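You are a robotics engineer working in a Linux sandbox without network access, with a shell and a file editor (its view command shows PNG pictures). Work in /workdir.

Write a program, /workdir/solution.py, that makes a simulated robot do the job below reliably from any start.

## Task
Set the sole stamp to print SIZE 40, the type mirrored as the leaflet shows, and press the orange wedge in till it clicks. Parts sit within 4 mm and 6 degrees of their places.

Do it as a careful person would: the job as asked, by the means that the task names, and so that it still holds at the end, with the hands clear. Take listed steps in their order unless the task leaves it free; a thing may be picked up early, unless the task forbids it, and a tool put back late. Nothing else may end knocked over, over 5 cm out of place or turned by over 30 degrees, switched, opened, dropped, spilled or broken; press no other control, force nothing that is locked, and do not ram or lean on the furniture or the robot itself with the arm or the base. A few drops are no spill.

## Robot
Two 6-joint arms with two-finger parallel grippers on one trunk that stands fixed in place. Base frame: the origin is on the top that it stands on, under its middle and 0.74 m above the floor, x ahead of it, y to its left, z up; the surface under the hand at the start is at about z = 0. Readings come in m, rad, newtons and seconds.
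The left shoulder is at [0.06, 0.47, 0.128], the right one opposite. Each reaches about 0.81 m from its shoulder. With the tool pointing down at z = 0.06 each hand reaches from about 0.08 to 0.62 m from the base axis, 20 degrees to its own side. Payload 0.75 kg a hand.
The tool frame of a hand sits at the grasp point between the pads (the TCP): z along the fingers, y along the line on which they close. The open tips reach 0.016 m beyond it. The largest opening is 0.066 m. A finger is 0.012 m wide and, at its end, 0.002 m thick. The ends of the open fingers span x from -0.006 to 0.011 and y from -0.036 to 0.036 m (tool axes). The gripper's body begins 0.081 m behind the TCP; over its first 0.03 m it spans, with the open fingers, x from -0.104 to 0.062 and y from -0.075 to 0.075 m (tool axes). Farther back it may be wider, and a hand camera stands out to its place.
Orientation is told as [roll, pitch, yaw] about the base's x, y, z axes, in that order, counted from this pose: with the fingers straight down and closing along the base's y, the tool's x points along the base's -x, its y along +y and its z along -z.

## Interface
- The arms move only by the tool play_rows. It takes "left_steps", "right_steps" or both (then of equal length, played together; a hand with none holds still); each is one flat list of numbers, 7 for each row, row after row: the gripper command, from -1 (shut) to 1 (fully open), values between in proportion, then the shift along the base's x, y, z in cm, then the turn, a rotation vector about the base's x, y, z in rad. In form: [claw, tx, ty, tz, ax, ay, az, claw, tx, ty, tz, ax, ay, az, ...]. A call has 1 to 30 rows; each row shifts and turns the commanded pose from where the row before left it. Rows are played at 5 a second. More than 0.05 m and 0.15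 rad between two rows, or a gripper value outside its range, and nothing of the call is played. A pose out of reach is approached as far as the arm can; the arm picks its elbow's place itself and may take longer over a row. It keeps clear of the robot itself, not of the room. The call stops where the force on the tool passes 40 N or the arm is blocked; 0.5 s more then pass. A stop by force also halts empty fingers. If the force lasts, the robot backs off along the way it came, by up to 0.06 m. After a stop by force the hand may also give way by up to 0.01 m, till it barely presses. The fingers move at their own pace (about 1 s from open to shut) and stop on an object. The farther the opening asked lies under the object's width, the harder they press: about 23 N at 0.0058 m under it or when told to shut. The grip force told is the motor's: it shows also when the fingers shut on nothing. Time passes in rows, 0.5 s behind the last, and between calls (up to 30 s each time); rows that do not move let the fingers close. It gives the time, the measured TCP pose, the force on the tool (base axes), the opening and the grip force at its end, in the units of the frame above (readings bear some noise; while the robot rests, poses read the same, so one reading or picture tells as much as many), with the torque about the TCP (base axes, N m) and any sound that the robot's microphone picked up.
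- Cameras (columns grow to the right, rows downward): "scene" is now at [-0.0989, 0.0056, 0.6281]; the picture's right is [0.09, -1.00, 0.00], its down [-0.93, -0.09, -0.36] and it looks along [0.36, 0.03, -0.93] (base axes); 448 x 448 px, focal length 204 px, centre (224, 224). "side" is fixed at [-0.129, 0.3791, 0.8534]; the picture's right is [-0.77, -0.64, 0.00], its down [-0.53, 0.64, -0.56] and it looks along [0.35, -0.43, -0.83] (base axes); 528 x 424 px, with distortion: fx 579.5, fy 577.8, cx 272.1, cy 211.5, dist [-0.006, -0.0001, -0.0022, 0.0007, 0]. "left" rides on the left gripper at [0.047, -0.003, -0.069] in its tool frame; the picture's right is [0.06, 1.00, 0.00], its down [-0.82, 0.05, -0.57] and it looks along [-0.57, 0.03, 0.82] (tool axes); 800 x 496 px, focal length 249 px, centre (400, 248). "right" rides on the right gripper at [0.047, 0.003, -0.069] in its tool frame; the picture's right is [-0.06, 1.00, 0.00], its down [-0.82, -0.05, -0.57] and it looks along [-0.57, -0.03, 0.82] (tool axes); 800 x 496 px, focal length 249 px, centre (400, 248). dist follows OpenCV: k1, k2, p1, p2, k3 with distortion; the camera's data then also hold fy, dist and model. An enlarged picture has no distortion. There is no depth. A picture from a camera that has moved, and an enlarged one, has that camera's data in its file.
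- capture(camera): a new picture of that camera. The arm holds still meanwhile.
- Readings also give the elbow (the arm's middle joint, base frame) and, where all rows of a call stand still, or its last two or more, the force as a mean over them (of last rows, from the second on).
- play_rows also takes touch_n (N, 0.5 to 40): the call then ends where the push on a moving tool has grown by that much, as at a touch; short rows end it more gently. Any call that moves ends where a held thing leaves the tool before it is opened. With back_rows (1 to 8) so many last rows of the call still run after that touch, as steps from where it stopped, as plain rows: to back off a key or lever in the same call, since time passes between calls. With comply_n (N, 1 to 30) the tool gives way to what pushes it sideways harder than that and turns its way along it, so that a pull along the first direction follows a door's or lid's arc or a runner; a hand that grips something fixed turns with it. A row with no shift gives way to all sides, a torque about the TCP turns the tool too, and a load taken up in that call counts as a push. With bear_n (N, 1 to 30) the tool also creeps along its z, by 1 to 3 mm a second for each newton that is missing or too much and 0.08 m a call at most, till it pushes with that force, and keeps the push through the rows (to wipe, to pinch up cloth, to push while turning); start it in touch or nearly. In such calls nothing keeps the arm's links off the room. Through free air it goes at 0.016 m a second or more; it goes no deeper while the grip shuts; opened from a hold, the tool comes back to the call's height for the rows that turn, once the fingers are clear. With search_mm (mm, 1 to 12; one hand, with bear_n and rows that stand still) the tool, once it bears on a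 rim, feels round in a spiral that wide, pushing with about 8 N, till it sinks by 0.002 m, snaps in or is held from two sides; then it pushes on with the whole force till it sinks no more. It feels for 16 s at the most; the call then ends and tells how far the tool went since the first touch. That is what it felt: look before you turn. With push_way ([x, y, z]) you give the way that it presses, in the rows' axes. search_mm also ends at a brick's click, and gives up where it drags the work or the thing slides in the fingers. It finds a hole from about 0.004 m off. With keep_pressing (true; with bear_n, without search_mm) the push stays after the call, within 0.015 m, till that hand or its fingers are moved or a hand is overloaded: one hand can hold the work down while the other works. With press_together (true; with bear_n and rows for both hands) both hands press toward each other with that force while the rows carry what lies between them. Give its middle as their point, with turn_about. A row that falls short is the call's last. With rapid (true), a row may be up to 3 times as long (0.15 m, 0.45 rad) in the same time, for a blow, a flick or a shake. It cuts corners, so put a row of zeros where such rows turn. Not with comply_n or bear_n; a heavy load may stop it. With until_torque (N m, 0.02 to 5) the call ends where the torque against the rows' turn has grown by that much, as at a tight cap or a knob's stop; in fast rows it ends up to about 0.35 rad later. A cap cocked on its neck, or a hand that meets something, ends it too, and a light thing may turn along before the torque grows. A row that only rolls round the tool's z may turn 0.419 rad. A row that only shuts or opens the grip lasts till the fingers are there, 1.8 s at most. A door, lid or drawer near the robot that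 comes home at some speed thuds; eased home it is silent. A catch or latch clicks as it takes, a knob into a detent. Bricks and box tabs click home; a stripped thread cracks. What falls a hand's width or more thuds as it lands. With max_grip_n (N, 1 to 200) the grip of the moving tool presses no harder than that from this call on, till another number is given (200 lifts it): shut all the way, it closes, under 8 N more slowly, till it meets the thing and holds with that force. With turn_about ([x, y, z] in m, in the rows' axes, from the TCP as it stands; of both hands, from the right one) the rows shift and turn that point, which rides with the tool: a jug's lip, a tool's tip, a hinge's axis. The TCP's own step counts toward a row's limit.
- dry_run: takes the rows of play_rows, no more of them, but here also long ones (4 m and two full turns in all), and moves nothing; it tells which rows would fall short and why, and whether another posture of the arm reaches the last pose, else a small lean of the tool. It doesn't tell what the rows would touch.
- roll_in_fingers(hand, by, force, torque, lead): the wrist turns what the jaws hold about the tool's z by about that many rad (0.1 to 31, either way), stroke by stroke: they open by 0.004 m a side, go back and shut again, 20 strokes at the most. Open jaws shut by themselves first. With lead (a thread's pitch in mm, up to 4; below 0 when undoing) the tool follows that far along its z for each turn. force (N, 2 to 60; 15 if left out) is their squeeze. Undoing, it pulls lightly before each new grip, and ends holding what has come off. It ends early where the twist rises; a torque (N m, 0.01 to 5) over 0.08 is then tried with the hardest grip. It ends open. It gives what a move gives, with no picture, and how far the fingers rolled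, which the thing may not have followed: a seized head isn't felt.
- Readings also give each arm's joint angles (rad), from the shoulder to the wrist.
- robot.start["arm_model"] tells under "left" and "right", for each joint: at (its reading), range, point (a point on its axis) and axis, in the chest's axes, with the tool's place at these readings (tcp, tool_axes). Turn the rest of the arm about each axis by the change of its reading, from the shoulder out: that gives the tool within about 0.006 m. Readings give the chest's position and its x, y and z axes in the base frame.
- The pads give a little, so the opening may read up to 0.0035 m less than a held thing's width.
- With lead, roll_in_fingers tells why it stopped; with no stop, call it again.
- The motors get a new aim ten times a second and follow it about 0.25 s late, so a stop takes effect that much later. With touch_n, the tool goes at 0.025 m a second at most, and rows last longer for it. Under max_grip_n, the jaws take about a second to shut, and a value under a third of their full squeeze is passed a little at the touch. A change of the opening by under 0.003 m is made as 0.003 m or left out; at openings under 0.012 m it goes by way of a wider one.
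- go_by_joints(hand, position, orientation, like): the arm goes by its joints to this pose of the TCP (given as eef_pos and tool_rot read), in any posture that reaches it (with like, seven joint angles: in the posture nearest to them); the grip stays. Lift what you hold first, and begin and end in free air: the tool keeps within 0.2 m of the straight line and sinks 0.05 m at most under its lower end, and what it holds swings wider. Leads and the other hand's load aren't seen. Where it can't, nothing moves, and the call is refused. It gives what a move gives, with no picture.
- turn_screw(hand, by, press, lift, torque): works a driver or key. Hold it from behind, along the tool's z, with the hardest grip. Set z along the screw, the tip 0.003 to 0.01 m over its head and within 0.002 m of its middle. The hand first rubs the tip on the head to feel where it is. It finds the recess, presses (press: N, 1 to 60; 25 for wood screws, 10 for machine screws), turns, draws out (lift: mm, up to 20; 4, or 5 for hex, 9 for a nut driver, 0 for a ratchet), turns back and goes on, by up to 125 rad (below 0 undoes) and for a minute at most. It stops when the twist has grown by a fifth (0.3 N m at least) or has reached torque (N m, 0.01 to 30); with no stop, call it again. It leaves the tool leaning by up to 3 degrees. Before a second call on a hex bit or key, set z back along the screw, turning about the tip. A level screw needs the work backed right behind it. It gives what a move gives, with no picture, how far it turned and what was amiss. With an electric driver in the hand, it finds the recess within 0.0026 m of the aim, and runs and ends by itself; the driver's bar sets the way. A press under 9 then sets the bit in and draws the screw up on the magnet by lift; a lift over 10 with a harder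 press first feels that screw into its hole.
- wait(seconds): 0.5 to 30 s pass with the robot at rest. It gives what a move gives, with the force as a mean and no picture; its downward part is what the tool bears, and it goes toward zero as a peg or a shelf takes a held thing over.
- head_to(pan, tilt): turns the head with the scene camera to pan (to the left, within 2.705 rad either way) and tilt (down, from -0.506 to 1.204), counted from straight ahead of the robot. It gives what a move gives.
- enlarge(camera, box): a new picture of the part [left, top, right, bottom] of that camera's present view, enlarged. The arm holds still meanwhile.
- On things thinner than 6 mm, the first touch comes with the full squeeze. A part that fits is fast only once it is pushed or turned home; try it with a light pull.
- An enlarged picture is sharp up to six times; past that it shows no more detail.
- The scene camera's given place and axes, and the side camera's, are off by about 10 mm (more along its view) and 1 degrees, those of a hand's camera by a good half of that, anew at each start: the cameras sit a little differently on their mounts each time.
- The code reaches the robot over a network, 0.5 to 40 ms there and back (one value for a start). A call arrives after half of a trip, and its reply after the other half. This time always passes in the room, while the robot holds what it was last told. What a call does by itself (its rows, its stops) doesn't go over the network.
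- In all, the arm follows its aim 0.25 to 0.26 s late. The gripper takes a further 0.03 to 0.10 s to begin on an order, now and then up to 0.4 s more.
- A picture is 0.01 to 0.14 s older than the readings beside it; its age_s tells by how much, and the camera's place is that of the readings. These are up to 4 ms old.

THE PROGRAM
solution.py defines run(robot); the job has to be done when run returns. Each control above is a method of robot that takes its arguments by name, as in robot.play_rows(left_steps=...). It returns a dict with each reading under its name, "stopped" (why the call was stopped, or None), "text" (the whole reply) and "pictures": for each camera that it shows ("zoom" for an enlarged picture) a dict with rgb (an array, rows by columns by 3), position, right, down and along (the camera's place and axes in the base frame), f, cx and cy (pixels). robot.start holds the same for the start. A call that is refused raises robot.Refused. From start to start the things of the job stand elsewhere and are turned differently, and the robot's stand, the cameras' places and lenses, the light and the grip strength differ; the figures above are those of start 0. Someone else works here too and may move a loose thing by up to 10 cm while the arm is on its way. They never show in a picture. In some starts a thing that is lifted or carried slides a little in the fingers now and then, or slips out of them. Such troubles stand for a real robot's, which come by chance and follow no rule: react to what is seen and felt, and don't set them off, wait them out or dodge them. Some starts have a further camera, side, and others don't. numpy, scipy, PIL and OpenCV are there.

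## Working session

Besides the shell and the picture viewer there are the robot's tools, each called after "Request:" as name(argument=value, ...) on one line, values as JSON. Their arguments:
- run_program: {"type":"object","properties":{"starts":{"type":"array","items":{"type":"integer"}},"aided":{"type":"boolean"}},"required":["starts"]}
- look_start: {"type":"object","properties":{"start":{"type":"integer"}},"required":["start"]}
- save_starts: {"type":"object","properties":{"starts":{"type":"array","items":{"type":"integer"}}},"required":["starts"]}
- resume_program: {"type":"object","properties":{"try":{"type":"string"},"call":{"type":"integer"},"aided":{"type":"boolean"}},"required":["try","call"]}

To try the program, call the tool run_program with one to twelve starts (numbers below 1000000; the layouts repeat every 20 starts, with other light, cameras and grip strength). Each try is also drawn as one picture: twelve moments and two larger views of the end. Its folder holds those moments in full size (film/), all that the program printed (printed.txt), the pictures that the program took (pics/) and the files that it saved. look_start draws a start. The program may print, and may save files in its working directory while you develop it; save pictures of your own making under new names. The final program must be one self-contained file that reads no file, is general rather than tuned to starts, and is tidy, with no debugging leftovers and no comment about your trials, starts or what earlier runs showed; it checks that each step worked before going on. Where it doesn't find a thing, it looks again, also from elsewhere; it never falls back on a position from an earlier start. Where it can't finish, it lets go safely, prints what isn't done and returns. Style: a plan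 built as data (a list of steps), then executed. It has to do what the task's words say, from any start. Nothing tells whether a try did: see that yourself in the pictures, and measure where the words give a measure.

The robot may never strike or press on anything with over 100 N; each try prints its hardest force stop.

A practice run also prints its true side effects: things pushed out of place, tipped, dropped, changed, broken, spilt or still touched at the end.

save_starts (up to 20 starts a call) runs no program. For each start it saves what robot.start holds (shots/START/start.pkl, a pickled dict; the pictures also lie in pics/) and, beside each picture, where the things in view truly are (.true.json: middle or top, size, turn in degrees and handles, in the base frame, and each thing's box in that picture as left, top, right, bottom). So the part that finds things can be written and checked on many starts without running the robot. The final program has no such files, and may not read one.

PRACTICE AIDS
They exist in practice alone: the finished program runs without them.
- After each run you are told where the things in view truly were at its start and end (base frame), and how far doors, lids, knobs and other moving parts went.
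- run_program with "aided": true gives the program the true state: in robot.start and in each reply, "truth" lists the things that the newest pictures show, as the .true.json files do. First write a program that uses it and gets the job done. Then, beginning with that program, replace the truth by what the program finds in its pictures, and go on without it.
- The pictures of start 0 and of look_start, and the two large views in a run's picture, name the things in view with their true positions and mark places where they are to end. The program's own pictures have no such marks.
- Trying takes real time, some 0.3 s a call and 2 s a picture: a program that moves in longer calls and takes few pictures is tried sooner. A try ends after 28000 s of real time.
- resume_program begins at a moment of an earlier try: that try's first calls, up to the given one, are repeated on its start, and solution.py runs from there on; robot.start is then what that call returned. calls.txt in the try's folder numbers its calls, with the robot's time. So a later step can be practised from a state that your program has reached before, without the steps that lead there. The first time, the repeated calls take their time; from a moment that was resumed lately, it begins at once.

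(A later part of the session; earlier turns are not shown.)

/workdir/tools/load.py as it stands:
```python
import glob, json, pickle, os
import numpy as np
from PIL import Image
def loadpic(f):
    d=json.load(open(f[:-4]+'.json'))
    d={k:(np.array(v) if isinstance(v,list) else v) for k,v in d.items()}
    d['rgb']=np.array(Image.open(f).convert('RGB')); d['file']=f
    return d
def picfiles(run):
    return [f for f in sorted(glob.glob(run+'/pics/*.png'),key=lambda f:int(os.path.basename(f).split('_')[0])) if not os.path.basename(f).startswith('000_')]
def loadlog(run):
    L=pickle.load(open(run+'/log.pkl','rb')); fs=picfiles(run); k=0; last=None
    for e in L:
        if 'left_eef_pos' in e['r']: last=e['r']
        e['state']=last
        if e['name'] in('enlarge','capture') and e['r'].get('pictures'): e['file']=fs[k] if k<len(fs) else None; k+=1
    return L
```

```bash
cd /workdir && cat src/c_edges.py src/e_landmarks.py src/f_pieces.py
```

```text
# ---------------------------------------------------------------- fitting models to pictures

def camera_pose(picture):
    axes = np.column_stack([picture["right"], picture["down"], picture["along"]])
    return pose(Rotation.from_matrix(axes).as_matrix(), picture["position"])


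class Shot:
    """A picture with its pinhole camera, and the bodies that may cover parts of it."""

    def __init__(self, picture, camera=None, covers=()):
        self.camera = camera_pose(picture) if camera is None else camera
        self.covers = list(covers)
        self.f = float(picture["f"])
        self.centre = np.array([picture["cx"], picture["cy"]], float) - 0.5
        self.rgb = cv2.GaussianBlur(np.asarray(picture["rgb"], np.float32), (0, 0), 0.7)
        self.log = np.log(self.rgb + 8)
        self.size = np.array(self.rgb.shape[1::-1])

    @property
    def eye(self):
        return self.camera[:3, 3]

    def project(self, points):
        local = (np.asarray(points) - self.eye) @ self.camera[:3, :3]
        return local[..., :2] / np.maximum(local[..., 2:], 1e-3) * self.f + self.centre

    def rays(self, pixels):
        flat = (np.asarray(pixels, float) - self.centre) / self.f
        return np.concatenate([flat, np.ones_like(flat[..., :1])], axis=-1) @ self.camera[:3, :3].T

    def on_level(self, pixels, height):
        rays = self.rays(pixels)
        return self.eye + rays * (height - self.eye[2]) / np.minimum(rays[..., 2:], -1e-3)

    def scale_at(self, point):
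        """Pixels to a metre at that point."""
        return self.f / max((point - self.eye) @ self.camera[:3, 2], 1e-3)

    def inside(self, pixels, border=3):
        return np.all((pixels > border) & (pixels < self.size - 1 - border), axis=-1)

    def silhouette(self, solids, T, grow=0.0):
        """The mask of what these solids cover, grown by so many metres."""
        mask = np.zeros(self.size[::-1], np.uint8)
        width = int(2 * grow * self.scale_at(T[:3, 3]) + 0.5)
        for solid in solids:
            pixels = np.clip(self.project(apply(T, solid.corners)), -1e4, 1e4)
            hull = cv2.convexHull(np.round(16 * pixels).astype(np.int32))
            cv2.fillConvexPoly(mask, hull, 1, shift=4)
            if width:
                cv2.polylines(mask, [hull], True, 1, min(width, 200), shift=4)
        return mask > 0

    def shows(self, points, others=()):
        seen = self.inside(self.project(points))
        for solid, T, margin in self.covers + list(others):
            back = inv(T)
            seen &= ~solid.hides(apply(back, self.eye), apply(back, points), margin)
        return seen


def enlarged(robot, name, lens, camera, point, zoom, covers=()):
    """An enlarged shot round a point; lens is any whole picture of that camera."""
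    local = apply(inv(camera), point)
    size = np.array(np.shape(lens["rgb"])[1::-1])
    half = size / (2 * zoom)
    middle = np.clip(local[:2] / local[2] * lens["f"] + (lens["cx"], lens["cy"]), half, size - half)
    reply = robot.enlarge(camera=name, box=[float(v) for v in (*(middle - half), *(middle + half))])
    return Shot(reply["pictures"]["zoom"], camera, covers)


def sample(image, pixels):
    """Values of an image at a two-dimensional array of pixels."""
    return cv2.remap(image, pixels.astype(np.float32), None, cv2.INTER_LINEAR,
                     borderMode=cv2.BORDER_REPLICATE)


class Outline:
    """Points along those edges of a model that a shot shows."""

    def __init__(self, shot, model, T, others=(), count=260):
        lines = model.lines(apply(inv(T), shot.eye))
        ends = np.array([line[:2] for line in lines])
        lengths = np.linalg.norm(np.diff(shot.project(apply(T, ends)), axis=1)[:, 0], axis=1)
        lengths = np.minimum(lengths, 900)
        numbers = np.maximum((lengths / max(lengths.sum() / count, 2.0)).astype(int), lengths > 5)
        line = np.repeat(np.arange(len(lines)), numbers)
        along = np.concatenate([(np.arange(n) + 1) / (n + 1) for n in numbers])
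        points = ends[line, 0] + (ends[line, 1] - ends[line, 0]) * along[:, None]
        self.expected = len(points)
        keep = shot.shows(apply(T, points), others) if len(points) else np.zeros(0, bool)
        self.line, self.points = line[keep], points[keep]
        self.tangents = unit(ends[:, 1] - ends[:, 0])[self.line]
        self.outward = np.array([item[2] for item in lines], float)[self.line]
        self.cues = np.array([(0, 0, 0) if item[3] is None else item[3] for item in lines],
                             np.float32)[self.line]
        self.shot = shot

    def pixels(self, T):
        """The points in the picture, and the outward normals of their edges."""
        def place(points):
            return self.shot.project(apply(T, points))
        at = place(self.points)
        way = unit(place(self.points + 1e-4 * self.tangents) - at)
        normals = np.column_stack([-way[:, 1], way[:, 0]])
        flip = np.sum(normals * (place(self.points + 1e-4 * self.outward) - at), axis=1) < 0
        return at, np.where(flip[:, None], -normals, normals)

    def strength(self, steps):
        """From 0 to 1: how well colour steps (points, any, 3) agree with the cues."""
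        cued = -np.einsum("nsc,nc->ns", steps, self.cues)
        value = np.where(self.cues.any(axis=1)[:, None], cued, np.linalg.norm(steps, axis=2))
        return np.maximum(value, 0) / (np.maximum(value, 0) + 0.12)

    def trace(self, T, reach):
        """Where each point's edge lies in the picture, within reach pixels of the model's."""
        at, normals = self.pixels(T)
        offsets = np.arange(-int(reach) - 3, int(reach) + 4, dtype=float)
        grid = at[:, None] + normals[:, None] * offsets[None, :, None]
        sideways = np.column_stack([normals[:, 1], -normals[:, 0]])[:, None]
        spread = 2.0 if np.ptp(at, axis=0).max() > 90 else 1.0
        profile = sum(sample(self.shot.rgb, grid + k * spread * sideways) for k in (-1, 0, 1)) / 3
        slope = profile[:, 2:] - profile[:, :-2]
        logs = np.log(profile + 8)
        strength = self.strength(logs[:, 2:] - logs[:, :-2])
        sharp = np.linalg.norm(slope, axis=2)
        peak = (sharp[:, 1:-1] >= sharp[:, 2:]) & (sharp[:, 1:-1] > sharp[:, :-2])
        strength = np.maximum.reduce([strength[:, 1:-1], strength[:, 2:], strength[:, :-2]]) * peak
        offsets = offsets[2:-2]
        best = np.argmax(strength ** 2 * np.exp(-(offsets / reach) ** 2), axis=1)
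        rows = np.arange(len(at))
        before, top, after = (sharp[rows, best + k] for k in range(3))
        fine = np.clip(0.5 * (before - after) / np.minimum(before - 2 * top + after, -1e-6), -1, 1)
        return at + normals * (offsets[best] + fine)[:, None], normals, strength[rows, best]


@dataclass
class Fit:
    T: np.ndarray
    support: float = 0.0
    seen: float = 0.0
    stretch: float = 1.0
    covariance: np.ndarray = None


def stiffness(shift, turn):
    """The weights of a prior with these spreads (each one value or three, in base axes)."""
    return np.diag(1 / np.r_[np.broadcast_to(shift, 3), np.broadcast_to(turn, 3)])


def stretched(T, factor):
    return T @ np.diag([factor, 1, 1, 1])


def refine(shot, model, T, prior, reaches=(6, 4, 3, 2, 2), others=(), stretchy=False, anchor=None):
    """Move a model from T on, held to anchor by the prior, till its edges lie on the picture's."""
    anchor = T if anchor is None else anchor
    factor = 1.0
    hold = np.zeros((7, 7))
    hold[:6, :6], hold[6, 6] = prior.T @ prior, 1 / (0.25 if stretchy else 1e-5) ** 2
    for reach in reaches:
        outline = Outline(shot, model, T, others)
        if len(outline.points) < 12:
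            return Fit(T)
        targets, normals, strength = outline.trace(stretched(T, factor), reach)
        trust = np.clip((strength - 0.2) / 0.4, 0, 1) / np.sqrt(np.bincount(outline.line)[outline.line])
        for _ in range(3):
            points = apply(stretched(T, factor), outline.points)
            local = (points - shot.eye) @ shot.camera[:3, :3]
            miss = np.sum((shot.project(points) - targets) * normals, axis=1)
            inward = -np.sum(normals * local[:, :2], axis=1) / local[:, 2]
            pull = np.column_stack([normals, inward]) * shot.f / local[:, 2:] @ shot.camera[:3, :3].T
            J = np.column_stack([pull, np.cross(points - T[:3, 3], pull),
                                 pull @ T[:3, 0] * outline.points[:, 0]])
            weight = trust / (1 + (miss / (0.3 * reach)) ** 2) ** 2 / 0.5 ** 2
            normal = J.T @ (J * weight[:, None]) + hold
            away = np.r_[difference(T, anchor), factor - 1]
            step = -np.linalg.solve(normal, J.T @ (weight * miss) + hold @ away)
            T, factor = nudged(T, step[:6]), factor + step[6]
    miss = np.sum((outline.pixels(stretched(T, factor))[0] - targets) * normals, axis=1)
    tolerance = max(0.7, 0.12 * MM * shot.scale_at(T[:3, 3]))
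    found = np.clip((strength - 0.15) / 0.25, 0, 1) * np.exp(-0.5 * (miss / tolerance) ** 2)
    return Fit(T, float(found.mean()), len(found) / outline.expected, factor, np.linalg.inv(normal)[:6, :6])


def sweep(shot, model, T, radius, turn, zoom, others=(), keep=3):
    """The poses near T, up to radius aside, at which a model's edges meet most colour steps."""
    outline = Outline(shot, model, T, others, count=130)
    if len(outline.points) < 12:
        return []
    at, normals = outline.pixels(T)
    span = radius * shot.scale_at(T[:3, 3])
    extent = np.ptp(at, axis=0).max() / 2
    cell = max(1.5, span / 16, extent / 70)
    blurred = cv2.GaussianBlur(shot.log, (0, 0), 0.6 * cell)
    ticks = np.arange(-np.ceil(span / cell), np.ceil(span / cell) + 1) * cell
    shifts = np.stack(np.meshgrid(ticks, ticks), axis=-1).reshape(-1, 2)
    middle = apply(T, outline.points.mean(axis=0))
    sight = middle - shot.eye

    def steps_of(limit):
        n = min(int(limit * extent / (2 * cell) + 0.5), 2)
        return np.linspace(-limit, limit, 2 * n + 1) if n else [0.0]

    found = []
    for spin, farther in itertools.product(steps_of(turn), steps_of(zoom)):
        moved = pose(rot(unit(sight) * spin), middle + sight * farther) @ pose(p=-middle) @ T
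        at, normals = outline.pixels(moved)
        grid = at[:, None] + shifts[None]
        step = cell * normals[:, None]
        strength = outline.strength(sample(blurred, grid + step) - sample(blurred, grid - step))
        score = (strength ** 2).mean(axis=0).reshape(len(ticks), -1).astype(np.float32)
        peaks = np.flatnonzero(score == cv2.dilate(score, np.ones((3, 3))))
        found += [(score.flat[k], shifts[k], moved) for k in peaks]
    chosen = []
    for _, shift, moved in sorted(found, key=lambda item: -item[0]):
        if all(norm(shift - other) > 2.5 * cell for other, _ in chosen):
            chosen.append((shift, moved))
            if len(chosen) == keep:
                break
    centre = shot.project(middle)
    return [(pose(turn_onto(sight, shot.rays(centre + shift)), shot.eye) @ pose(p=-shot.eye) @ moved, cell)
            for shift, moved in chosen]


def locate(shot, model, T, prior, radius, turn=3 * DEG, zoom=0.04, others=(), keep=3):
    """The best fit of a model that is expected within radius of T."""
    best = Fit(T)
    for start, cell in sweep(shot, model, T, radius, turn, zoom, others, keep):
        wide = max(3.0 * cell, 5)
        fit = refine(shot, model, start, prior, (wide, wide, 0.6 * wide, 0.3 * wide + 1.5, 2.5, 2),
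                     others, anchor=T)
        if fit.support > best.support:
            best = fit
        if best.support > 0.8:
            break
    return best


# ---------------------------------------------------------------- colours and landmarks

def hues(shot):
    """Masks of what is brass, orange, brown and dark grey in a shot."""
    level = shot.log.mean(axis=2)
    pale = (np.ptp(shot.log, axis=2) < 0.3) & (level > np.percentile(level, 60))
    white = np.median(shot.log[pale], axis=0) if pale.mean() > 0.02 else np.full(3, level.max())
    red, green, blue = cv2.GaussianBlur(shot.log - white, (0, 0), 0.7).transpose(2, 0, 1)
    orange = red - green > 0.46
    brass = ~orange & (green - blue > 0.22 + 0.8 * (red - green))
    brown = ~orange & ~brass & (red - blue > 0.27)
    table_level = max(0, np.median(green[brown]) + 0.8) if brown.mean() > 0.3 else 0
    grey = (red - blue < 0.2) & (green < table_level - 0.36)
    return {"brass": brass, "orange": orange, "brown": brown, "grey": grey}


def morph(mask, operation, width):
    size = 2 * int(width / 2) + 1
    kernel = cv2.getStructuringElement(cv2.MORPH_ELLIPSE, (size, size))
    return cv2.morphologyEx(mask.astype(np.uint8), operation, kernel) > 0


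def slabs(shot, mask, height, size):
    """Level poses, turned every way that fits, of the blobs that are about as large as this rectangle."""
    scale = shot.scale_at(shot.on_level(shot.centre, 0))
    mask = morph(morph(mask, cv2.MORPH_CLOSE, 0.012 * scale), cv2.MORPH_OPEN, 0.02 * scale)
    for contour in cv2.findContours(mask.astype(np.uint8), cv2.RETR_LIST, cv2.CHAIN_APPROX_NONE)[0]:
        middle, sides, degrees = cv2.minAreaRect(shot.on_level(contour[:, 0], height)[:, :2].astype(np.float32))
        for quarter in range(4):
            if np.abs(np.roll(sides, quarter) - size).max() < 0.04:
                yield level_pose(*middle, height, (degrees + 90 * quarter) * DEG)


LEVEL_PRIOR = stiffness((0.03, 0.03, 0.015), (1.5 * DEG, 1.5 * DEG, 10 * DEG))


def find_slabs(shot, model, mask, size):
    """The fits of a holder or a board in a shot, best first."""
    fits = [locate(shot, model, T, LEVEL_PRIOR, 0.025, 8 * DEG)
            for T in slabs(shot, mask, model.height, size)]
    kept = []
    for fit in sorted(fits, key=lambda fit: -fit.support):
        if fit.support > 0.5 and all(norm(fit.T[:2, 3] - other.T[:2, 3]) > 0.05 for other in kept):
            kept.append(fit)
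    return kept


def find_leaflet(shot):
    """The leaflet's fit, from a search of the table's far half for its outline."""
    blurred = cv2.GaussianBlur(shot.log.mean(axis=2), (0, 0), 2)
    slope = np.dstack([cv2.Sobel(blurred, cv2.CV_32F, *order) / 8 for order in ((1, 0), (0, 1))])
    places = np.mgrid[0.2:0.65:0.008, -0.3:0.3:0.008, 0:1].reshape(3, -1).T
    outline = Outline(shot, LEAFLET, level_pose(0.4, 0, 0, -90 * DEG), count=60)
    starts = []
    for yaw in np.arange(-125, -54, 2.5) * DEG:
        normals = outline.pixels(level_pose(0.4, 0, 0, yaw))[1]
        points = outline.points @ rot(Z * yaw).T
        steps = np.abs(np.einsum("psc,sc->ps", sample(slope, shot.project(places[:, None] + points)), normals))
        scores = (steps / (steps + 0.03)).mean(axis=1)
        starts.append((scores.max(), level_pose(*places[scores.argmax()], yaw)))
    fits = [refine(shot, LEAFLET, T, LEVEL_PRIOR, (8, 6, 4, 3, 2))
            for _, T in sorted(starts, key=lambda start: -start[0])[:4]]
    return max(fits, key=lambda fit: fit.support)


# ---------------------------------------------------------------- telling the pieces apart

@dataclass
class Reading:
    """One way to understand what a shot shows: this part at this pose."""

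    part: Part
    T: np.ndarray
    score: float


KINDS = {"brass": [part for part in PARTS.values() if len(part.strokes)],
         "orange": [PARTS["wedge"]], "grey": [PARTS["spacer"]]}
BLANKS = {"brass": [Body(block((-half, -11, -13), (half, 11, 13)).corners, BRASS) for half in (6, 7.8, 9.6)],
          "orange": [Body(PARTS["wedge"].corners * (1, 1, end), ORANGE) for end in (1, -1)],
          "grey": [Body(PARTS["spacer"].solids[0].corners, None)]}
QUARTER_TURNS = sorted((pose(np.round(R)) for R in Rotation.create_group("O").as_matrix()), key=np.trace)[::-1]
LEVELS = (0, BOARD.height, HOLDER.height - HOLDER.slot[2], HOLDER.tab.high[2] + HOLDER.height, HOLDER.height)


def kind_of(part):
    return next(kind for kind, parts in KINDS.items() if part in parts)


def upward(T):
    """The signed axis of a block that points up most nearly."""
    k = np.argmax(np.abs(T[2, :3]))
    return np.eye(3)[k] * np.sign(T[2, k])


def lean(T):
    return angle(T[:3, :3] @ upward(T), Z)


def levelled(T):
    return pose(turn_onto(T[:3, :3] @ upward(T), Z) @ T[:3, :3], T[:3, 3])


def steadied(T):
    """T levelled, unless it leans more than a fit can be off."""
    return levelled(T) if lean(T) < 6 * DEG else T


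def lowest(solid, T):
    return apply(T, solid.corners)[:, 2].min()


def alike(part, A, B, within=25 * DEG):
    """Whether two poses turn a part the same way, as far as that can matter."""
    relative = A[:3, :3].T @ B[:3, :3]
    sideways = abs(relative[0, 0]) if part.two_way else relative[0, 0]
    return min(sideways, relative[2, 2]) > np.cos(within)


def resting_poses(solid, T, eye, floor):
    """T moved along the line of sight to each level on which the solid can lie."""
    sight, found = T[:3, 3] - eye, []
    for level in LEVELS:
        resting = shifted(T, sight * (level - lowest(solid, T)) / sight[2])
        inner = apply(resting, solid.corners * (1 - 3 * MM / solid.high))
        under = floor(inner)
        if np.all(under < inner[:, 2]) and (not found or under.max() > level - 1 * MM):
            found.append(resting)
    return found or [T]


def come_to_rest(solid, T, eye, floor):
    return min(resting_poses(solid, T, eye, floor), key=lambda resting: norm(resting[:3, 3] - T[:3, 3]))


def leaning(T, floor):
    """The poses in which a block at T would lean on a step of the floor beside it; none where that is even."""
    ring = np.array([rot(Z * a) @ X for a in np.arange(0, 360, 15) * DEG])
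    rise = floor(T[:3, 3] + 18 * MM * ring) @ ring
    return [nudged(T, np.r_[0, 0, 0, unit(np.cross(rise, Z)) * 20 * DEG])] if norm(rise) > 5 * MM else []


def rest_prior(tilt=1 * DEG):
    return stiffness((0.02, 0.02, 2 * MM), (tilt, tilt, 20 * DEG))


def glyph_mismatch(shot, part, T, others=()):
    """How badly the thin dark marks on a type's faces agree with its glyph, from 0 to 1."""
    eye = apply(inv(T), shot.eye)
    grid = np.mgrid[-1:1:21j, -1:1:21j].reshape(2, -1).T
    wrong = total = 1e-9
    for axis in range(3):
        side = np.sign(eye[axis])
        points = np.insert(grid, axis, side, axis=1) * (part.size / 2 - 1.3 * MM * (np.arange(3) != axis))
        sight = unit(eye - points.mean(axis=0))
        shown = shot.shows(apply(T, points), others)
        if side * sight[axis] < 0.2 or shown.sum() < 40:
            continue
        level = sample(shot.log, shot.project(apply(T, points))[None])[0, :, :2].mean(axis=1)
        bright = np.percentile(level[shown], 80)
        level = np.where(shown, np.minimum(level, bright), bright).reshape(21, 21)
        reach = 3.2 * MM / (side * sight[axis]) / np.delete(part.size / 20, axis)
        around = cv2.morphologyEx(level, cv2.MORPH_CLOSE, np.ones(2 * reach.astype(int) + 1))
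        points, dark = points[shown], np.clip(((around - level).ravel()[shown] - 0.15) / 0.35, 0, 1)
        expected = np.zeros(len(points))
        if axis == 2 and side > 0:
            flat = [p - (p @ sight)[..., None] * sight for p in (points, *part.strokes.transpose(1, 0, 2))]
            blur = 0.3 * MM + 1.5 / shot.scale_at(T[:3, 3])
            expected = np.clip(0.5 + (part.STROKE - segment_distance(*flat).min(axis=1)) / blur, 0, 1)
        weight = 1.0 if axis == 2 else 0.4
        wrong += weight * np.sum((dark - expected) ** 2)
        total += weight * len(points)
    return wrong / total


def judged(shot, part, fit, others):
    """A fit as a reading, scored by its edges and by its glyph."""
    marks = glyph_mismatch(shot, part, fit.T, others) if len(part.strokes) else 0
    return Reading(part, fit.T, fit.support - 2 * marks)


def polished(shot, reading, others, T):
    """A weak reading after a wider search for its edges round T, where that betters it."""
    if reading.score > 0.55:
        return reading
    fit = locate(shot, reading.part, steadied(T), rest_prior(), 4 * MM, 0, 0, others, keep=2)
    return max(reading, judged(shot, reading.part, fit, others), key=lambda reading: reading.score)


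def read_box(shot, kind, size, T, prior, others=()):
    """The readings, best first, of a block of about this size at T."""
    found = []
    step = np.clip(1.2 * MM * shot.scale_at(T[:3, 3]), 2.5, 7)
    for part in KINDS[kind]:
        tried = []
        for quarter in QUARTER_TURNS:
            start = T @ quarter
            fits = np.abs(np.abs(quarter[:3, :3]) @ part.size - size).max() < 3.2 * MM
            if fits and not any(alike(part, start, other) for other in tried):
                tried.append(start)
                found.append(judged(shot, part, refine(shot, part, start, prior, (step, 0.6 * step, 2), others), others))
    return sorted(found, key=lambda reading: -reading.score)


def silhouette_starts(shot, kind, votes, point):
    """Blocks near a point, lying every way, whose silhouettes gather most votes."""
    zoom, centre = 1.2 / MM / shot.scale_at(point), shot.project(point)
    patch = cv2.warpAffine(votes, np.column_stack([zoom * np.eye(2), 48 - zoom * centre]), (97, 97))
    starts = []
    for R in (np.eye(3), rot(X * np.pi / 2), rot(Y * np.pi / 2)):
        tried = []
        for blank, yaw in itertools.product(BLANKS[kind], np.arange(0, 180, 10) * DEG):
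            T = pose(rot(Z * yaw) @ R, point)
            corners = 16 * (zoom * (shot.project(apply(T, blank.corners)) - centre) + 30)
            template = cv2.fillConvexPoly(np.zeros((61, 61), np.float32),
                                          cv2.convexHull(corners.astype(np.int32)), 1, shift=4)
            _, score, _, where = cv2.minMaxLoc(cv2.matchTemplate(patch, template, cv2.TM_CCORR))
            T[:3, 3] = shot.on_level(centre + (np.array(where) - 18) / zoom, point[2])
            tried.append((score, yaw, blank, T))
        kept = []
        for start in sorted(tried, key=lambda start: -start[0]):
            if len(kept) < 4 and all(abs(wrap(2 * (start[1] - other[1]))) > 30 * DEG for other in kept):
                kept.append(start)
        starts += kept
    best = max(start[0] for start in starts)
    return [(blank, T) for score, _, blank, T in starts if score > 0.7 * best]


def read_blob(shot, kind, votes, point, floor, others=()):
    """The readings, best first, of the piece that a blob of votes round a point shows."""
    step = np.clip(2.5 * MM * shot.scale_at(point), 4, 14)
    boxes = []
    for blank, flat in silhouette_starts(shot, kind, votes, point):
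        starts = [(T, 1 * DEG) for T in resting_poses(blank, flat, shot.eye, floor)]
        starts += [(resting_poses(blank, T, shot.eye, floor)[0], 12 * DEG) for T in leaning(flat, floor)]
        for T, tilt in starts:
            fit = refine(shot, blank, T, rest_prior(tilt), (step, step, 0.6 * step, 0.4 * step, 2), others,
                         stretchy=kind == "brass")
            if tilt < 2 * DEG or lean(fit.T) > 8 * DEG:
                boxes.append((fit.support, 2 * blank.high * (fit.stretch, 1, 1), tilt,
                              come_to_rest(blank, fit.T, shot.eye, floor)))
    found, tried = [], []
    for support, size, tilt, T in sorted(boxes, key=lambda box: -box[0]):
        shape = T[:3, :3] * size @ T[:3, :3].T
        if support > 0.3 and len(tried) < 3 and all(np.abs(shape - other).max() > 1.2 * MM for other in tried):
            tried.append(shape)
            readings = read_box(shot, kind, size, T, rest_prior(tilt), others)
            found += [polished(shot, reading, others, reading.T) for reading in readings[:2]] + readings[2:]
    for reading in found:
        reading.score -= 0.08 * (lean(reading.T) > 6 * DEG)
    return sorted(found, key=lambda reading: -reading.score)


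def thickest(shot, mask, least=3.3 * MM):
    """The point over the table at which a mask is thickest, or None where it is too thin for a piece."""
    depth = cv2.distanceTransform(np.pad(mask, 1).astype(np.uint8), cv2.DIST_L2, 3)[1:-1, 1:-1]
    _, radius, _, pixel = cv2.minMaxLoc(depth)
    point = shot.on_level(np.array(pixel), 0.015)
    return point if radius > least * shot.scale_at(point) else None


def piece_masks(shot, point):
    """The masks of the three kinds of piece, with the glyphs filled in at the scale of that point."""
    masks = hues(shot)
    masks["brass"] = morph(masks["brass"], cv2.MORPH_CLOSE, 4 * MM * shot.scale_at(point))
    return {kind: masks[kind] for kind in KINDS}


def specks(mask, area):
    """The mask without its blobs of more than this area."""
    _, labels, stats, _ = cv2.connectedComponentsWithStats(morph(mask, cv2.MORPH_OPEN, 3).astype(np.uint8))
    return (labels > 0) & (stats[labels, cv2.CC_STAT_AREA] < area)


def seems_there(shot, masks, piece):
    """Whether a piece's upper face shows in its colour, or lies outside the shot."""
    up = upward(piece.T)
    points = (box_corners(-piece.model.size, piece.model.size) * (1 - abs(up)) / 5 + up * piece.model.size / 2)
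    pixels = shot.project(apply(piece.T, points))
    mask = masks[kind_of(piece.model)].astype(np.float32)
    return not shot.inside(pixels).all() or sample(mask, pixels[None]).mean() > 0.55
```

```bash
cd /workdir && cat tools/wedge.py tools/dev.py exp/e6.py exp/dbg.py exp/rec.py; python3 tools/wedge.py 016_start37; tail -40 runs/016_start37/trace.txt
```

```text
exec(open('/workdir/tools/dev.py').read())
for run in sys.argv[1:]:
    L=loadlog('runs/'+run)
    last=None; prev=None
    print(run)
    for i,e in enumerate(L):
        tr=e['r'].get('truth') if 'r' in e and e['r'] else None
        if tr:
            w=[t for t in tr if t['name']=='lock wedge']; h=[t for t in tr if t['name']=='type holder']
            if w and h:
                H=true_holder(tr); s=[t for t in tr if t['name'].startswith('letter s')]
                last=(apply(inv(H),w[0]['centre'])/MM,w[0]['yaw']-h[0]['yaw'],w[0]['tilt'],apply(inv(H),s[0]['centre'])/MM if s else None)
                if prev: print('      after',last); prev=None
        if e['kw'].get('bear_n'):
            side=[k for k in e['kw'] if k.endswith('_steps')][0][:-6]
            r=e['r']; 
            if e['kw']['bear_n']==12: print('   before',last)
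            print('   ',i,side,e['kw']['bear_n'],'heard' in r['text'],np.array(r[side+'_eef_pos'])*1000,r[side+'_tool_rot'],r[side+'_ft_force'],r[side+'_ft_torque'])
            prev=True
import sys,glob; sys.path.insert(0,'/workdir/tools')
from load import *
for _f in sorted(glob.glob('/workdir/src/*.py')): exec(compile(open(_f).read(),_f,'exec'))
np.set_printoptions(precision=2,suppress=True,linewidth=200)
def draw(shot,items,im=None,k=1):
    if im is None: im=cv2.resize(np.clip(shot.rgb,0,255).astype('u1'),None,fx=k,fy=k,interpolation=cv2.INTER_CUBIC)
    for model,T,*c in items:
        for l in model.lines(apply(np.linalg.inv(T),shot.eye)):
            u=(shot.project(apply(T,np.array(l[:2])))+0.5)*k-0.5
            if np.abs(u).max()<1e5: cv2.line(im,*[tuple((x*16).astype(int).tolist()) for x in u],c[0] if c else (255,0,0),1,cv2.LINE_AA,4)
    return im
def grid(ims,cols,out='/tmp/a.png',size=None):
    if size: ims=[cv2.resize(i,size,interpolation=cv2.INTER_AREA) for i in ims]
    h=max(i.shape[0] for i in ims); w=max(i.shape[1] for i in ims); W=np.zeros((h*((len(ims)+cols-1)//cols),w*cols,3),'u1')
    for k,i in enumerate(ims): W[(k//cols)*h:(k//cols)*h+i.shape[0],(k%cols)*w:(k%cols)*w+i.shape[1]]=i
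    Image.fromarray(W).save(out)
def label(im,t):
    im=np.ascontiguousarray(im); cv2.putText(im,t,(2,12),cv2.FONT_HERSHEY_SIMPLEX,0.42,(255,0,255),1,cv2.LINE_AA); return im
def true_holder(truth):
    th=[t for t in truth if t['name']=='type holder'][0]; Rh=rot(Z*th['yaw']*DEG)
    return pose(Rh,np.array(th['centre'])*[1,1,0]+Rh@[0,-0.015,0.028])
exec(compile(open('/workdir/exp/dbg.py').read().split('import pickle as _pk, os as _os')[1],'dbg','exec')); import pickle as _pk; _REC=[None]
def state(run,n):
    fs=[f for f in sorted(glob.glob(run+'/state_*.pkl')) if int(f[-7:-4])<=n]; return _restore(fs[-1])
def shot_at(job,L,n):
    e=L[n]; cam=e['kw']['camera']; pic=loadpic(e['file'])
    if cam=='scene': return Shot(pic,job.head.camera(None,job.head.errors)),None
    arm=job.arms[cam=='right']; arm.read(e['state'])
    return Shot(pic,arm.camera(arm.q,arm.errors),[(s,T,0.7*MM) for s,T in finger_solids(arm.T,arm.gap)]),arm
def rel(T): return f'{T[:3,3]/MM} up{upward(T).astype(int)} lean{lean(T)/DEG:.1f} hd{heading(T)/DEG:.1f}'
def rd(r): return f'{r.part.name}:{"xyz"[np.abs(upward(r.T)).argmax()]}{int(upward(r.T).sum()):+d}={r.score:.2f}'
_run=run; _att=attempt; _NT=[0]
def attempt(job,action):
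    _dump(job); ok=_att(job,action); _NT[0]+=not ok
    if _NT[0]>=5: raise RuntimeError('too many troubles')
    return ok
def run(robot):
    robot=_REC[0]=Recorder(robot); t0=_time.process_time()
    try: _run(robot)
    except Exception: print(_tb.format_exc()[-700:])
    finally: _finish(robot); print('cpu',round(_time.process_time()-t0))


import time as _time, traceback as _tb
np.set_printoptions(precision=1,suppress=True,linewidth=220)
_REC=[None]; _LINES=[]
def _say(*a):
    _LINES.append(f'[{len(_REC[0].log)-1+_OFF[0]}] '+' '.join(str(x) for x in a))
def _rel(T): return f'{T[:3,3]/MM} up{upward(T).astype(int)} lean{lean(T)/DEG:.1f} hd{heading(T)/DEG:.1f}'
def _rd(r): return f'{r.part.name}:{"xyz"[np.abs(upward(r.T)).argmax()]}{int(upward(r.T).sum()):+d}={r.score:.2f}'
def _pc(p): return f'{p.model.name} {_rel(p.T)} '+' '.join(_rd(r) for r in sorted(p.readings,key=lambda r:-r.score)[:3])
_NAME={'Z':'letter z','S':'letter s','E':'letter e','I':'letter i','4':'figure four','0':'figure nought','spacer':'type spacer','wedge':'lock wedge','7':'figure seven','R':'letter r','3':'figure three','L':'letter l'}
def _err(part,T):
    for t in _REC[0].log[-1]['r'].get('truth') or []:
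        if t['name'].startswith(_NAME[part.name]): return f"ERR{(T[:3,3]-t['centre'])/MM} tilt {angle(T[:3,2],Z)/DEG:.0f}/{t['tilt']}"
    return ''
def _hook(cls,name,after=None,before=None):
    f=getattr(cls,name)
    def g(self,*a,**k):
        if before: before(self,*a,**k)
        r=f(self,*a,**k)
        if after: after(self,r,*a,**k)
        return r
    setattr(cls,name,g)
_hook(Calibration,'add',lambda s,r,v,t,sh,fit:_say('sight',getattr(v,'side','head'),type(t.model).__name__ if t else 'fingers',f'{fit.support:.2f} {fit.seen:.2f}',(difference(fit.T,t.T if t else v.T))*1000))
_hook(Calibration,'solve',lambda s,r:_LINES.__setitem__(-1,_LINES[-1]+f' chi {r.max():.1f}/{len(r)}'))
_hook(Observer,'calibrate',lambda s,r:[_say('errors',v.errors*1000) for v in s.arms+[s.head]]+[_say('holder',_rel(s.world.holder.T))])
_hook(Observer,'survey',lambda s,r:[_say('  survey',_pc(p),s.world.sure_of(p),_err(p.model,p.T)) for p in s.world.pieces if p not in _B['old']]+[_say('  gone',p.model.name) for p in _B['old'] if p not in s.world.pieces],lambda s:_B.update(old=list(s.world.pieces)))
_hook(Observer,'search',None,lambda s,n:_say('SEARCH',n))
_hook(Observer,'inspect',None,lambda s,p:_say('inspect',p.model.name))
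_B={}
_hook(Observer,'reread',lambda s,r,a,p:_say('examined',_pc(p),'moved',difference(p.T,_B['T'])*1000,_err(p.model,p.T),('inholder '+_rel(shifted(s.world.in_holder(p),-X*place_of(p.model.name)))) if p in s.world.in_slot() and p.model.name in ROW else ''),lambda s,a,p:_B.update(T=p.T))
_hook(Observer,'belies',lambda s,r,a,p:_say('  BELIED' if r else '  kept',p.model.name,'moved',difference(p.T,_B['T'])*1000,_err(p.model,p.T),('inholder '+_rel(shifted(s.world.in_holder(p),-X*place_of(p.model.name)))) if p in s.world.in_slot() and p.model.name in ROW else ''),lambda s,a,p:_B.update(T=p.T))
_hook(World,'move_holder',None,lambda s,T:_say('  holder moved',difference(T,s.holder.T)*1000))
_hook(Planner,'next_grip',lambda s,g:_say('PLAN',s.part.name,g.arm.side,'slot' if g.into_slot else 'down '+_rel(g.target),f'pitch {angle((s.piece.T@g.hold)[:3,2],-Z)/DEG:.0f} tip',apply(g.hold,FINGERTIP)/MM,f'open {g.opening/MM:.0f} cost {g.cost/MM:.1f}'))
_hook(Observer,'refit_load',lambda s,r,sh,a,p,h:_say('  load',difference(inv(r),inv(h))*1000,f'gap {a.gap/MM:.1f}',_err(p.model,a.T@inv(r)),'score %.2f'%judged(sh,p.model,refine(sh,p.model,a.T@inv(r),stiffness(1e-4,1e-3),(2,)),()).score))
def _gl(s,r,goal,step=0,free=True):
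    if not free: _say('  contact glide miss',s.miss(goal)*1000,'F',np.array(s.reply[s.side+'_ft_force']))
_hook(Arm,'glide',_gl)
_hook(Arm,'settle',lambda s,r,goal,*a,**k:_say('  settled',s.miss(goal)*1000))
_hook(Arm,'open_to',lambda s,r,o,h=None:_say(f'  gap {s.gap/MM:.1f} asked {o/MM:.0f} force',s.reply[s.side+'_grip_force']))
def _pl(s,r,*a,**k):
    if 'heard' in s.reply['text']: _say('  HEARD',[l for l in s.reply['text'].split('\n') if 'heard' in l])
    extra=[l for l in s.reply['text'].split('\n') if not l.startswith(('left_','right_','clock','chest','head'))]
    extra=[l for l in extra if l.strip() and not l.startswith('Played')]
    if extra and (s.reply.get('sound') or s.reply.get('sounds') or any('short' in l or 'sound' in l.lower() for l in extra)): _say('  TEXT',extra)
_hook(Arm,'play',_pl)
_TI=Trouble.__init__
def _ti(self,*a): _say('TROUBLE',*a); _TI(self,*a)
Trouble.__init__=_ti
_hook(Arm,'bear',lambda s,r,f:_say('  bear',f,s.T[:3,3]/MM,s.reply[s.side+'_ft_force'],'clicks',s.clicks))
_hook(Arm,'back_off',lambda s,r,h:_say('  back_off',apply(s.T,FINGERTIP)/MM))
_hook(Job,'check_row',None,lambda s,c:_say('CHECK',c))
_hook(Job,'let_go',None,lambda s:_say('LETGO',s.load and (s.load.piece.model.name,s.load.grip.arm.gap)))
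def _finish(robot):
    open('trace.txt','w').write('\n'.join(_LINES)+'\n'); robot.save()


import pickle as _pk, os as _os
def _shared():
    d={('part',k):v for k,v in PARTS.items()}; d.update({('m','H'):HOLDER,('m','B'):BOARD,('m','L'):LEAFLET,('robot',):_REC[0]})
    d.update({('cls',k):v for k,v in globals().items() if isinstance(v,type) and v.__module__==Job.__module__}); return d
def _dump(job):
    ids={id(v):k for k,v in _shared().items()}
    class P(_pk.Pickler):
        def persistent_id(s,o): return ids.get(id(o))
        def reducer_override(s,o):
            if id(type(o)) in ids: return _new,(type(o),),o.__dict__
            return NotImplemented
    ids[id(_new)]=('new',)
    ls=[(v,v.lens,getattr(v,'reply',None)) for v in job.arms+([job.head] if job.head else [])]
    for v,l,r in ls:
        v.lens=dict(l,rgb=np.zeros(np.shape(l['rgb'])[:2]+(0,)))
        if r: v.reply={k:x for k,x in r.items() if k not in('pictures','truth')}
    try:
        with open(f'state_{len(_REC[0].log)-1+_OFF[0]:03d}.pkl','wb') as f: P(f).dump(job)
    finally:
        for v,l,r in ls: v.lens=l
def _new(c): return c.__new__(c)
_OFF=[0]
def _restore(path):
    d=_shared(); d[('new',)]=_new
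    class U(_pk.Unpickler):
        def persistent_load(s,k): return d[k]
    _OFF[0]=int(path[-7:-4])
    return U(open(path,'rb')).load()


import pickle as _pickle
class Recorder:
    def __init__(s,robot):
        s._r=robot; s.start=robot.start; s.Refused=robot.Refused; s.log=[]; s.tag=None; s._add('start',{},robot.start)
    def _add(s,name,kw,r):
        d={k:v for k,v in r.items() if k!='pictures'}
        d['pictures']={c:{k:v for k,v in p.items() if k!='rgb'} for c,p in r.get('pictures',{}).items()}
        s.log.append(dict(n=len(s.log),name=name,kw=kw,r=d,tag=s.tag))
    def __getattr__(s,name):
        f=getattr(s._r,name)
        def call(**kw):
            r=f(**kw); s._add(name,kw,r); return r
        return call
    def save(s,**extra):
        _pickle.dump(s.log,open('log.pkl','wb'))
        if extra: _pickle.dump(extra,open('extra.pkl','wb'))
016_start37
   before (array([50.56,  0.13,  5.  ]), 1.0, 6, array([33.79,  0.24,  1.  ]))
    290 right 12 False [354.2 -51.5  66.9] [0.019, -0.021, 1.276] [1.9, 3.4, 13.5] [-0.19, 0.18, 0.07]
      after (array([50.56,  0.13,  6.  ]), 1.0, 7, array([32.84, -0.06,  1.  ]))
    291 right 18 False [354.4 -51.   67. ] [0.016, -0.029, 1.276] [-1.4, -1.4, 19.7] [-0.32, 0.34, 0.07]
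      after (array([49.31,  0.8 ,  6.  ]), 0.0, 9, array([32.84, -0.06,  1.  ]))
    292 right 24 False [354.8 -50.4  66.7] [0.014, -0.037, 1.276] [-2.4, -3.0, 25.5] [-0.4, 0.38, 0.07]
      after (array([49.31,  0.8 ,  6.  ]), 0.0, 10, array([32.84, -0.06,  1.  ]))
    293 right 30 False [355.1 -49.8  67.1] [0.012, -0.044, 1.276] [-2.6, -4.9, 32.4] [-0.56, 0.46, 0.05]
      after (array([52.76, -0.24,  6.  ]), 0.0, 1, array([34.75,  0.53,  1.  ]))
   before (array([50.56,  0.13,  5.  ]), 1.0, 6, array([33.79,  0.24,  1.  ]))
    301 right 12 False [354.2 -50.1  66.8] [0.023, -0.012, 1.274] [0.6, 0.9, 13.7] [-0.23, 0.1, -0.13]
      after (array([50.56,  0.13,  6.  ]), 1.0, 7, array([32.84, -0.06,  1.  ]))
    302 right 18 False [354.4 -49.7  66.8] [0.019, -0.019, 1.274] [-0.9, -0.1, 20.1] [-0.31, 0.2, -0.07]
      after (array([49.31,  0.8 ,  6.  ]), 1.0, 8, array([32.84, -0.06,  1.  ]))
    303 right 24 False [354.7 -49.7  66.7] [0.018, -0.028, 1.274] [-1.3, -2.0, 26.8] [-0.43, 0.31, -0.07]
      after (array([49.31,  0.8 ,  6.  ]), 0.0, 10, array([32.84, -0.06,  1.  ]))
    304 right 30 False [355.  -48.8  66.9] [0.014, -0.037, 1.276] [-2.7, -4.3, 32.3] [-0.53, 0.44, -0.06]
      after (array([52.47,  0.72,  6.  ]), 0.0, 1, array([34.75,  0.53,  1.  ]))
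   before (array([50.26,  1.09,  6.  ]), 0.0, 7, array([33.79,  0.24,  1.  ]))
    313 right 12 False [355.1 -50.4  66.5] [0.027, -0.014, 1.266] [-0.1, 0.6, 14.3] [-0.25, 0.14, -0.01]
      after (array([50.26,  1.09,  6.  ]), 0.0, 8, array([32.84, -0.06,  1.  ]))
    314 right 18 False [355.3 -49.9  66.6] [0.023, -0.021, 1.265] [-0.7, -0.1, 19.0] [-0.32, 0.21, -0.01]
      after (array([49.31,  0.8 ,  6.  ]), 0.0, 9, array([32.84, -0.06,  1.  ]))
    315 right 24 False [355.4 -49.5  66.7] [0.021, -0.028, 1.265] [-3.3, -3.3, 26.0] [-0.46, 0.26, -0.03]
      after (array([49.31,  0.8 ,  6.  ]), 0.0, 10, array([32.84, -0.06,  1.  ]))
    316 right 30 False [355.8 -48.5  66.7] [0.019, -0.037, 1.265] [-3.9, -5.4, 34.3] [-0.56, 0.36, -0.05]
      after (array([52.47,  0.72,  6.  ]), 0.0, 1, array([34.75,  0.53,  1.  ]))
   before (array([50.26,  1.09,  5.  ]), 1.0, 6, array([33.79,  0.24,  1.  ]))
    325 right 12 False [353.8 -52.7  67. ] [0.025, -0.002, 1.276] [-0.4, -0.9, 13.6] [-0.23, 0.16, 0.02]
      after (array([50.26,  1.09,  6.  ]), 1.0, 7, array([32.84, -0.06,  1.  ]))
    326 right 18 False [353.9 -52.3  67. ] [0.023, -0.01, 1.276] [-2.0, -2.8, 19.6] [-0.41, 0.26, 0.03]
      after (array([49.31,  0.8 ,  6.  ]), 0.0, 8, array([32.84, -0.06,  1.  ]))
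    327 right 24 False [354.  -51.6  67. ] [0.021, -0.015, 1.276] [-3.2, -5.4, 25.9] [-0.55, 0.33, 0.03]
      after (array([49.31,  0.8 ,  6.  ]), 0.0, 9, array([32.84, -0.06,  1.  ]))
    328 right 30 False [354.2 -51.1  67.1] [0.017, -0.023, 1.276] [-2.8, -4.5, 33.0] [-0.65, 0.41, 0.06]
      after (array([51.51,  0.42,  6.  ]), 0.0, 1, array([33.79,  0.24,  1.  ]))
   before (array([50.56,  0.13,  6.  ]), 0.0, 6, array([33.79,  0.24,  1.  ]))
    337 right 12 False [354.6 -49.8  66.5] [0.026, -0.011, 1.266] [1.3, 3.4, 13.4] [-0.15, 0.2, 0.0]
      after (array([50.56,  0.13,  6.  ]), 0.0, 7, array([32.84, -0.06,  1.  ]))
    338 right 18 False [354.8 -49.4  66.5] [0.023, -0.019, 1.267] [-0.4, 0.3, 19.0] [-0.28, 0.23, -0.01]
      after (array([49.31,  0.8 ,  6.  ]), 0.0, 9, array([32.84, -0.06,  1.  ]))
    339 right 24 False [354.9 -48.8  66.8] [0.021, -0.026, 1.267] [-3.1, -4.4, 25.1] [-0.33, 0.26, -0.02]
      after (array([49.31,  0.8 ,  6.  ]), 0.0, 10, array([32.84, -0.06,  1.  ]))
    340 right 30 False [355.3 -48.1  66.8] [0.018, -0.035, 1.267] [-1.4, -2.1, 32.9] [-0.53, 0.41, -0.01]
      after (array([52.47,  0.72,  6.  ]), 0.0, 1, array([34.75,  0.53,  1.  ]))
   before (array([50.26,  1.09,  5.  ]), 0.0, 6, array([33.79,  0.24,  1.  ]))
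    349 right 12 False [355.1 -51.3  67. ] [0.023, -0.011, 1.263] [0.1, -0.5, 14.1] [-0.26, 0.18, -0.01]
      after (array([50.26,  1.09,  6.  ]), 0.0, 7, array([32.84, -0.06,  1.  ]))
    350 right 18 False [355.3 -50.9  67. ] [0.021, -0.019, 1.264] [-1.2, -2.5, 18.4] [-0.26, 0.22, -0.01]
      after (array([49.31,  0.8 ,  6.  ]), 0.0, 8, array([32.84, -0.06,  1.  ]))
    351 right 24 False [355.5 -50.3  67. ] [0.017, -0.026, 1.264] [-0.7, -0.8, 24.5] [-0.35, 0.29, -0.03]
      after (array([49.31,  0.8 ,  6.  ]), 0.0, 10, array([32.84, -0.06,  1.  ]))
    352 right 30 False [355.8 -49.7  66.8] [0.016, -0.033, 1.264] [-4.4, -5.5, 32.0] [-0.51, 0.38, -0.02]
      after (array([52.47,  0.72,  6.  ]), 0.0, 1, array([33.79,  0.24,  1.  ]))
   before (array([50.26,  1.09,  6.  ]), 0.0, 6, array([32.84, -0.06,  1.  ]))
    361 right 12 False [352.6 -55.   67.2] [0.03, 0.009, 1.278] [-1.2, -0.8, 14.0] [-0.28, 0.25, -0.05]
      after (array([49.31,  0.8 ,  5.  ]), 0.0, 6, array([32.84, -0.06,  1.  ]))
    362 right 18 False [352.6 -54.7  67.2] [0.028, 0.002, 1.278] [-2.5, -3.6, 19.1] [-0.48, 0.23, -0.02]
      after (array([49.31,  0.8 ,  5.  ]), 0.0, 7, array([32.84, -0.06,  1.  ]))
    363 right 24 False [352.7 -54.3  67.2] [0.026, -0.005, 1.278] [-3.7, -4.5, 25.9] [-0.54, 0.33, -0.03]
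      after (array([49.31,  0.8 ,  6.  ]), 0.0, 8, array([32.84, -0.06,  1.  ]))
    364 right 30 False [352.8 -53.9  67.2] [0.025, -0.01, 1.277] [-5.0, -5.5, 33.4] [-0.63, 0.43, 0.0]
      after (array([51.51,  0.42,  6.  ]), 0.0, 2, array([33.79,  0.24,  1.  ]))
   before (array([50.26,  1.09,  6.  ]), 1.0, 6, array([32.84, -0.06,  1.  ]))
    373 right 12 False [352.2 -55.2  67.3] [0.033, 0.009, 1.278] [0.0, -0.2, 14.7] [-0.31, 0.23, -0.06]
      after (array([49.31,  0.8 ,  5.  ]), 1.0, 6, array([32.84, -0.06,  1.  ]))
    374 right 18 False [352.1 -55.   67.3] [0.03, 0.0, 1.278] [-2.8, -2.3, 19.4] [-0.42, 0.24, -0.03]
      after (array([49.31,  0.8 ,  5.  ]), 1.0, 7, array([32.84, -0.06,  1.  ]))
    375 right 24 False [352.4 -54.6  67.3] [0.028, -0.005, 1.278] [-4.5, -5.5, 24.8] [-0.5, 0.35, -0.03]
      after (array([49.31,  0.8 ,  6.  ]), 0.0, 8, array([32.84, -0.06,  1.  ]))
    376 right 30 False [352.5 -54.2  67.3] [0.026, -0.012, 1.278] [-5.7, -6.6, 32.3] [-0.68, 0.44, -0.03]
      after (array([51.51,  0.42,  6.  ]), 0.0, 2, array([33.79,  0.24,  1.  ]))
[339]   bear 24 [351.1 -39.7  68.5] [-3.1, -4.4, 25.1] clicks 0
[340]   bear 30 [351.5 -39.   68.5] [-1.4, -2.1, 32.9] clicks 0
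[342]   back_off [346.3 -51.3  68.7]
[344]   holder moved [-0.1 -1.3 -0.3 -4.4  1.  -0.3]
[344]   kept wedge moved [ 0.6  1.1 -0.2  4.4 -1.  -2.1] ERR[-0.7  4.  -0.9] tilt 0/0 inholder [2.8 0.  4.6] up[0 0 1] lean0.7 hd-0.4
[344]   kept Z moved [ 0.4  1.2 -0.   4.4 -1.   3.9] ERR[-1.5  4.1  0.1] tilt 0/0 inholder [ 0.5 -0.4  1. ] up[0 0 1] lean0.7 hd-0.3
[344]   kept I moved [ 0.4  1.3 -0.1  4.4 -1.   2.6] ERR[-0.6  3.3  0.1] tilt 0/0 inholder [0.6 0.4 0.8] up[0 0 1] lean0.7 hd-0.0
[344]   kept S moved [ 0.4  1.2 -0.2  4.4 -1.  -2.2] ERR[-0.8  3.8  0.1] tilt 0/0 inholder [1.2 0.1 0.7] up[0 0 1] lean0.7 hd-1.3
[345]   gap 14.0 asked 14 force 0.1
[348]   settled [-0.2 -0.5 -0.1  1.  -0.2 -3. ]
[349]   bear 12 [351.4 -42.2  68.6] [0.1, -0.5, 14.1] clicks 0
[350]   bear 18 [351.5 -41.8  68.7] [-1.2, -2.5, 18.4] clicks 0
[351]   bear 24 [351.7 -41.2  68.7] [-0.7, -0.8, 24.5] clicks 0
[352]   bear 30 [352.  -40.6  68.5] [-4.4, -5.5, 32.0] clicks 0
[354]   back_off [347.6 -51.6  70.8]
[356]   holder moved [ 0.5  1.3  0.   2.7 -0.7 -0.8]
[356]   kept wedge moved [-0.3 -1.2  0.1 -2.7  0.6 12.1] ERR[-0.5  4.  -0.9] tilt 0/0 inholder [4.1 0.1 4.7] up[0 0 1] lean0.6 hd0.3
[356]   kept Z moved [-0.3 -1.1  0.  -2.7  0.7 -8.5] ERR[-1.3  3.2  0.1] tilt 0/0 inholder [ 1.7 -0.4  1. ] up[0 0 1] lean0.6 hd-0.8
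[356]   kept I moved [-0.4 -1.1  0.1 -2.7  0.7 -1.9] ERR[-0.5  3.4  0.1] tilt 0/0 inholder [1.8 0.4 0.9] up[0 0 1] lean0.6 hd-0.1
[356]   kept S moved [-0.3 -1.   0.1 -2.7  0.7 -3.1] ERR[-0.6  3.   0.1] tilt 0/0 inholder [2.3 0.1 0.8] up[0 0 1] lean0.6 hd-1.4
[357]   gap 14.0 asked 14 force 0.1
[360]   settled [-1.8 -2.5 -1.3 -4.5  4.2 -1.3]
[361]   bear 12 [349.  -46.   68.7] [-1.2, -0.8, 14.0] clicks 0
[362]   bear 18 [349.  -45.7  68.7] [-2.5, -3.6, 19.1] clicks 0
[363]   bear 24 [349.  -45.3  68.8] [-3.7, -4.5, 25.9] clicks 0
[364]   bear 30 [349.1 -44.9  68.8] [-5.0, -5.5, 33.4] clicks 0
[366]   back_off [346.4 -53.   71.8]
[368]   holder moved [-0.4 -1.5  0.1  1.6 -1.2  0.9]
[368]   kept wedge moved [ 0.2  1.4  0.1 -1.6  1.2 -0.7] ERR[-0.7  2.9 -0.8] tilt 0/0 inholder [ 2.7 -0.1  4.8] up[0 0 1] lean0.6 hd0.3
[368]   kept Z moved [ 0.5  1.6  0.  -1.6  1.2  7.6] ERR[-1.2  3.3  0.2] tilt 0/0 inholder [ 0.  -0.3  1. ] up[0 0 1] lean0.6 hd-0.4
[368]   kept I moved [ 0.5  1.5  0.  -1.6  1.2  2.3] ERR[-0.4  3.5  0.2] tilt 0/0 inholder [0.2 0.4 0.9] up[0 0 1] lean0.6 hd-0.0
[368]   kept S moved [ 0.5  1.9  0.1 -1.6  1.2  9. ] ERR[-0.5  3.4  0.2] tilt 0/0 inholder [0.4 0.1 0.9] up[0 0 1] lean0.6 hd-0.9
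[369]   gap 14.0 asked 14 force 0.0
[372]   settled [-1.9 -2.5 -1.  -3.1  5.8  0.5]
[373]   bear 12 [348.6 -46.2  68.8] [0.0, -0.2, 14.7] clicks 0
[374]   bear 18 [348.5 -46.   68.8] [-2.8, -2.3, 19.4] clicks 0
[375]   bear 24 [348.8 -45.6  68.9] [-4.5, -5.5, 24.8] clicks 0
[376]   bear 30 [348.8 -45.2  68.9] [-5.7, -6.6, 32.3] clicks 0
[378]   back_off [346.2 -52.8  71.8]
[378] LETGO None
```

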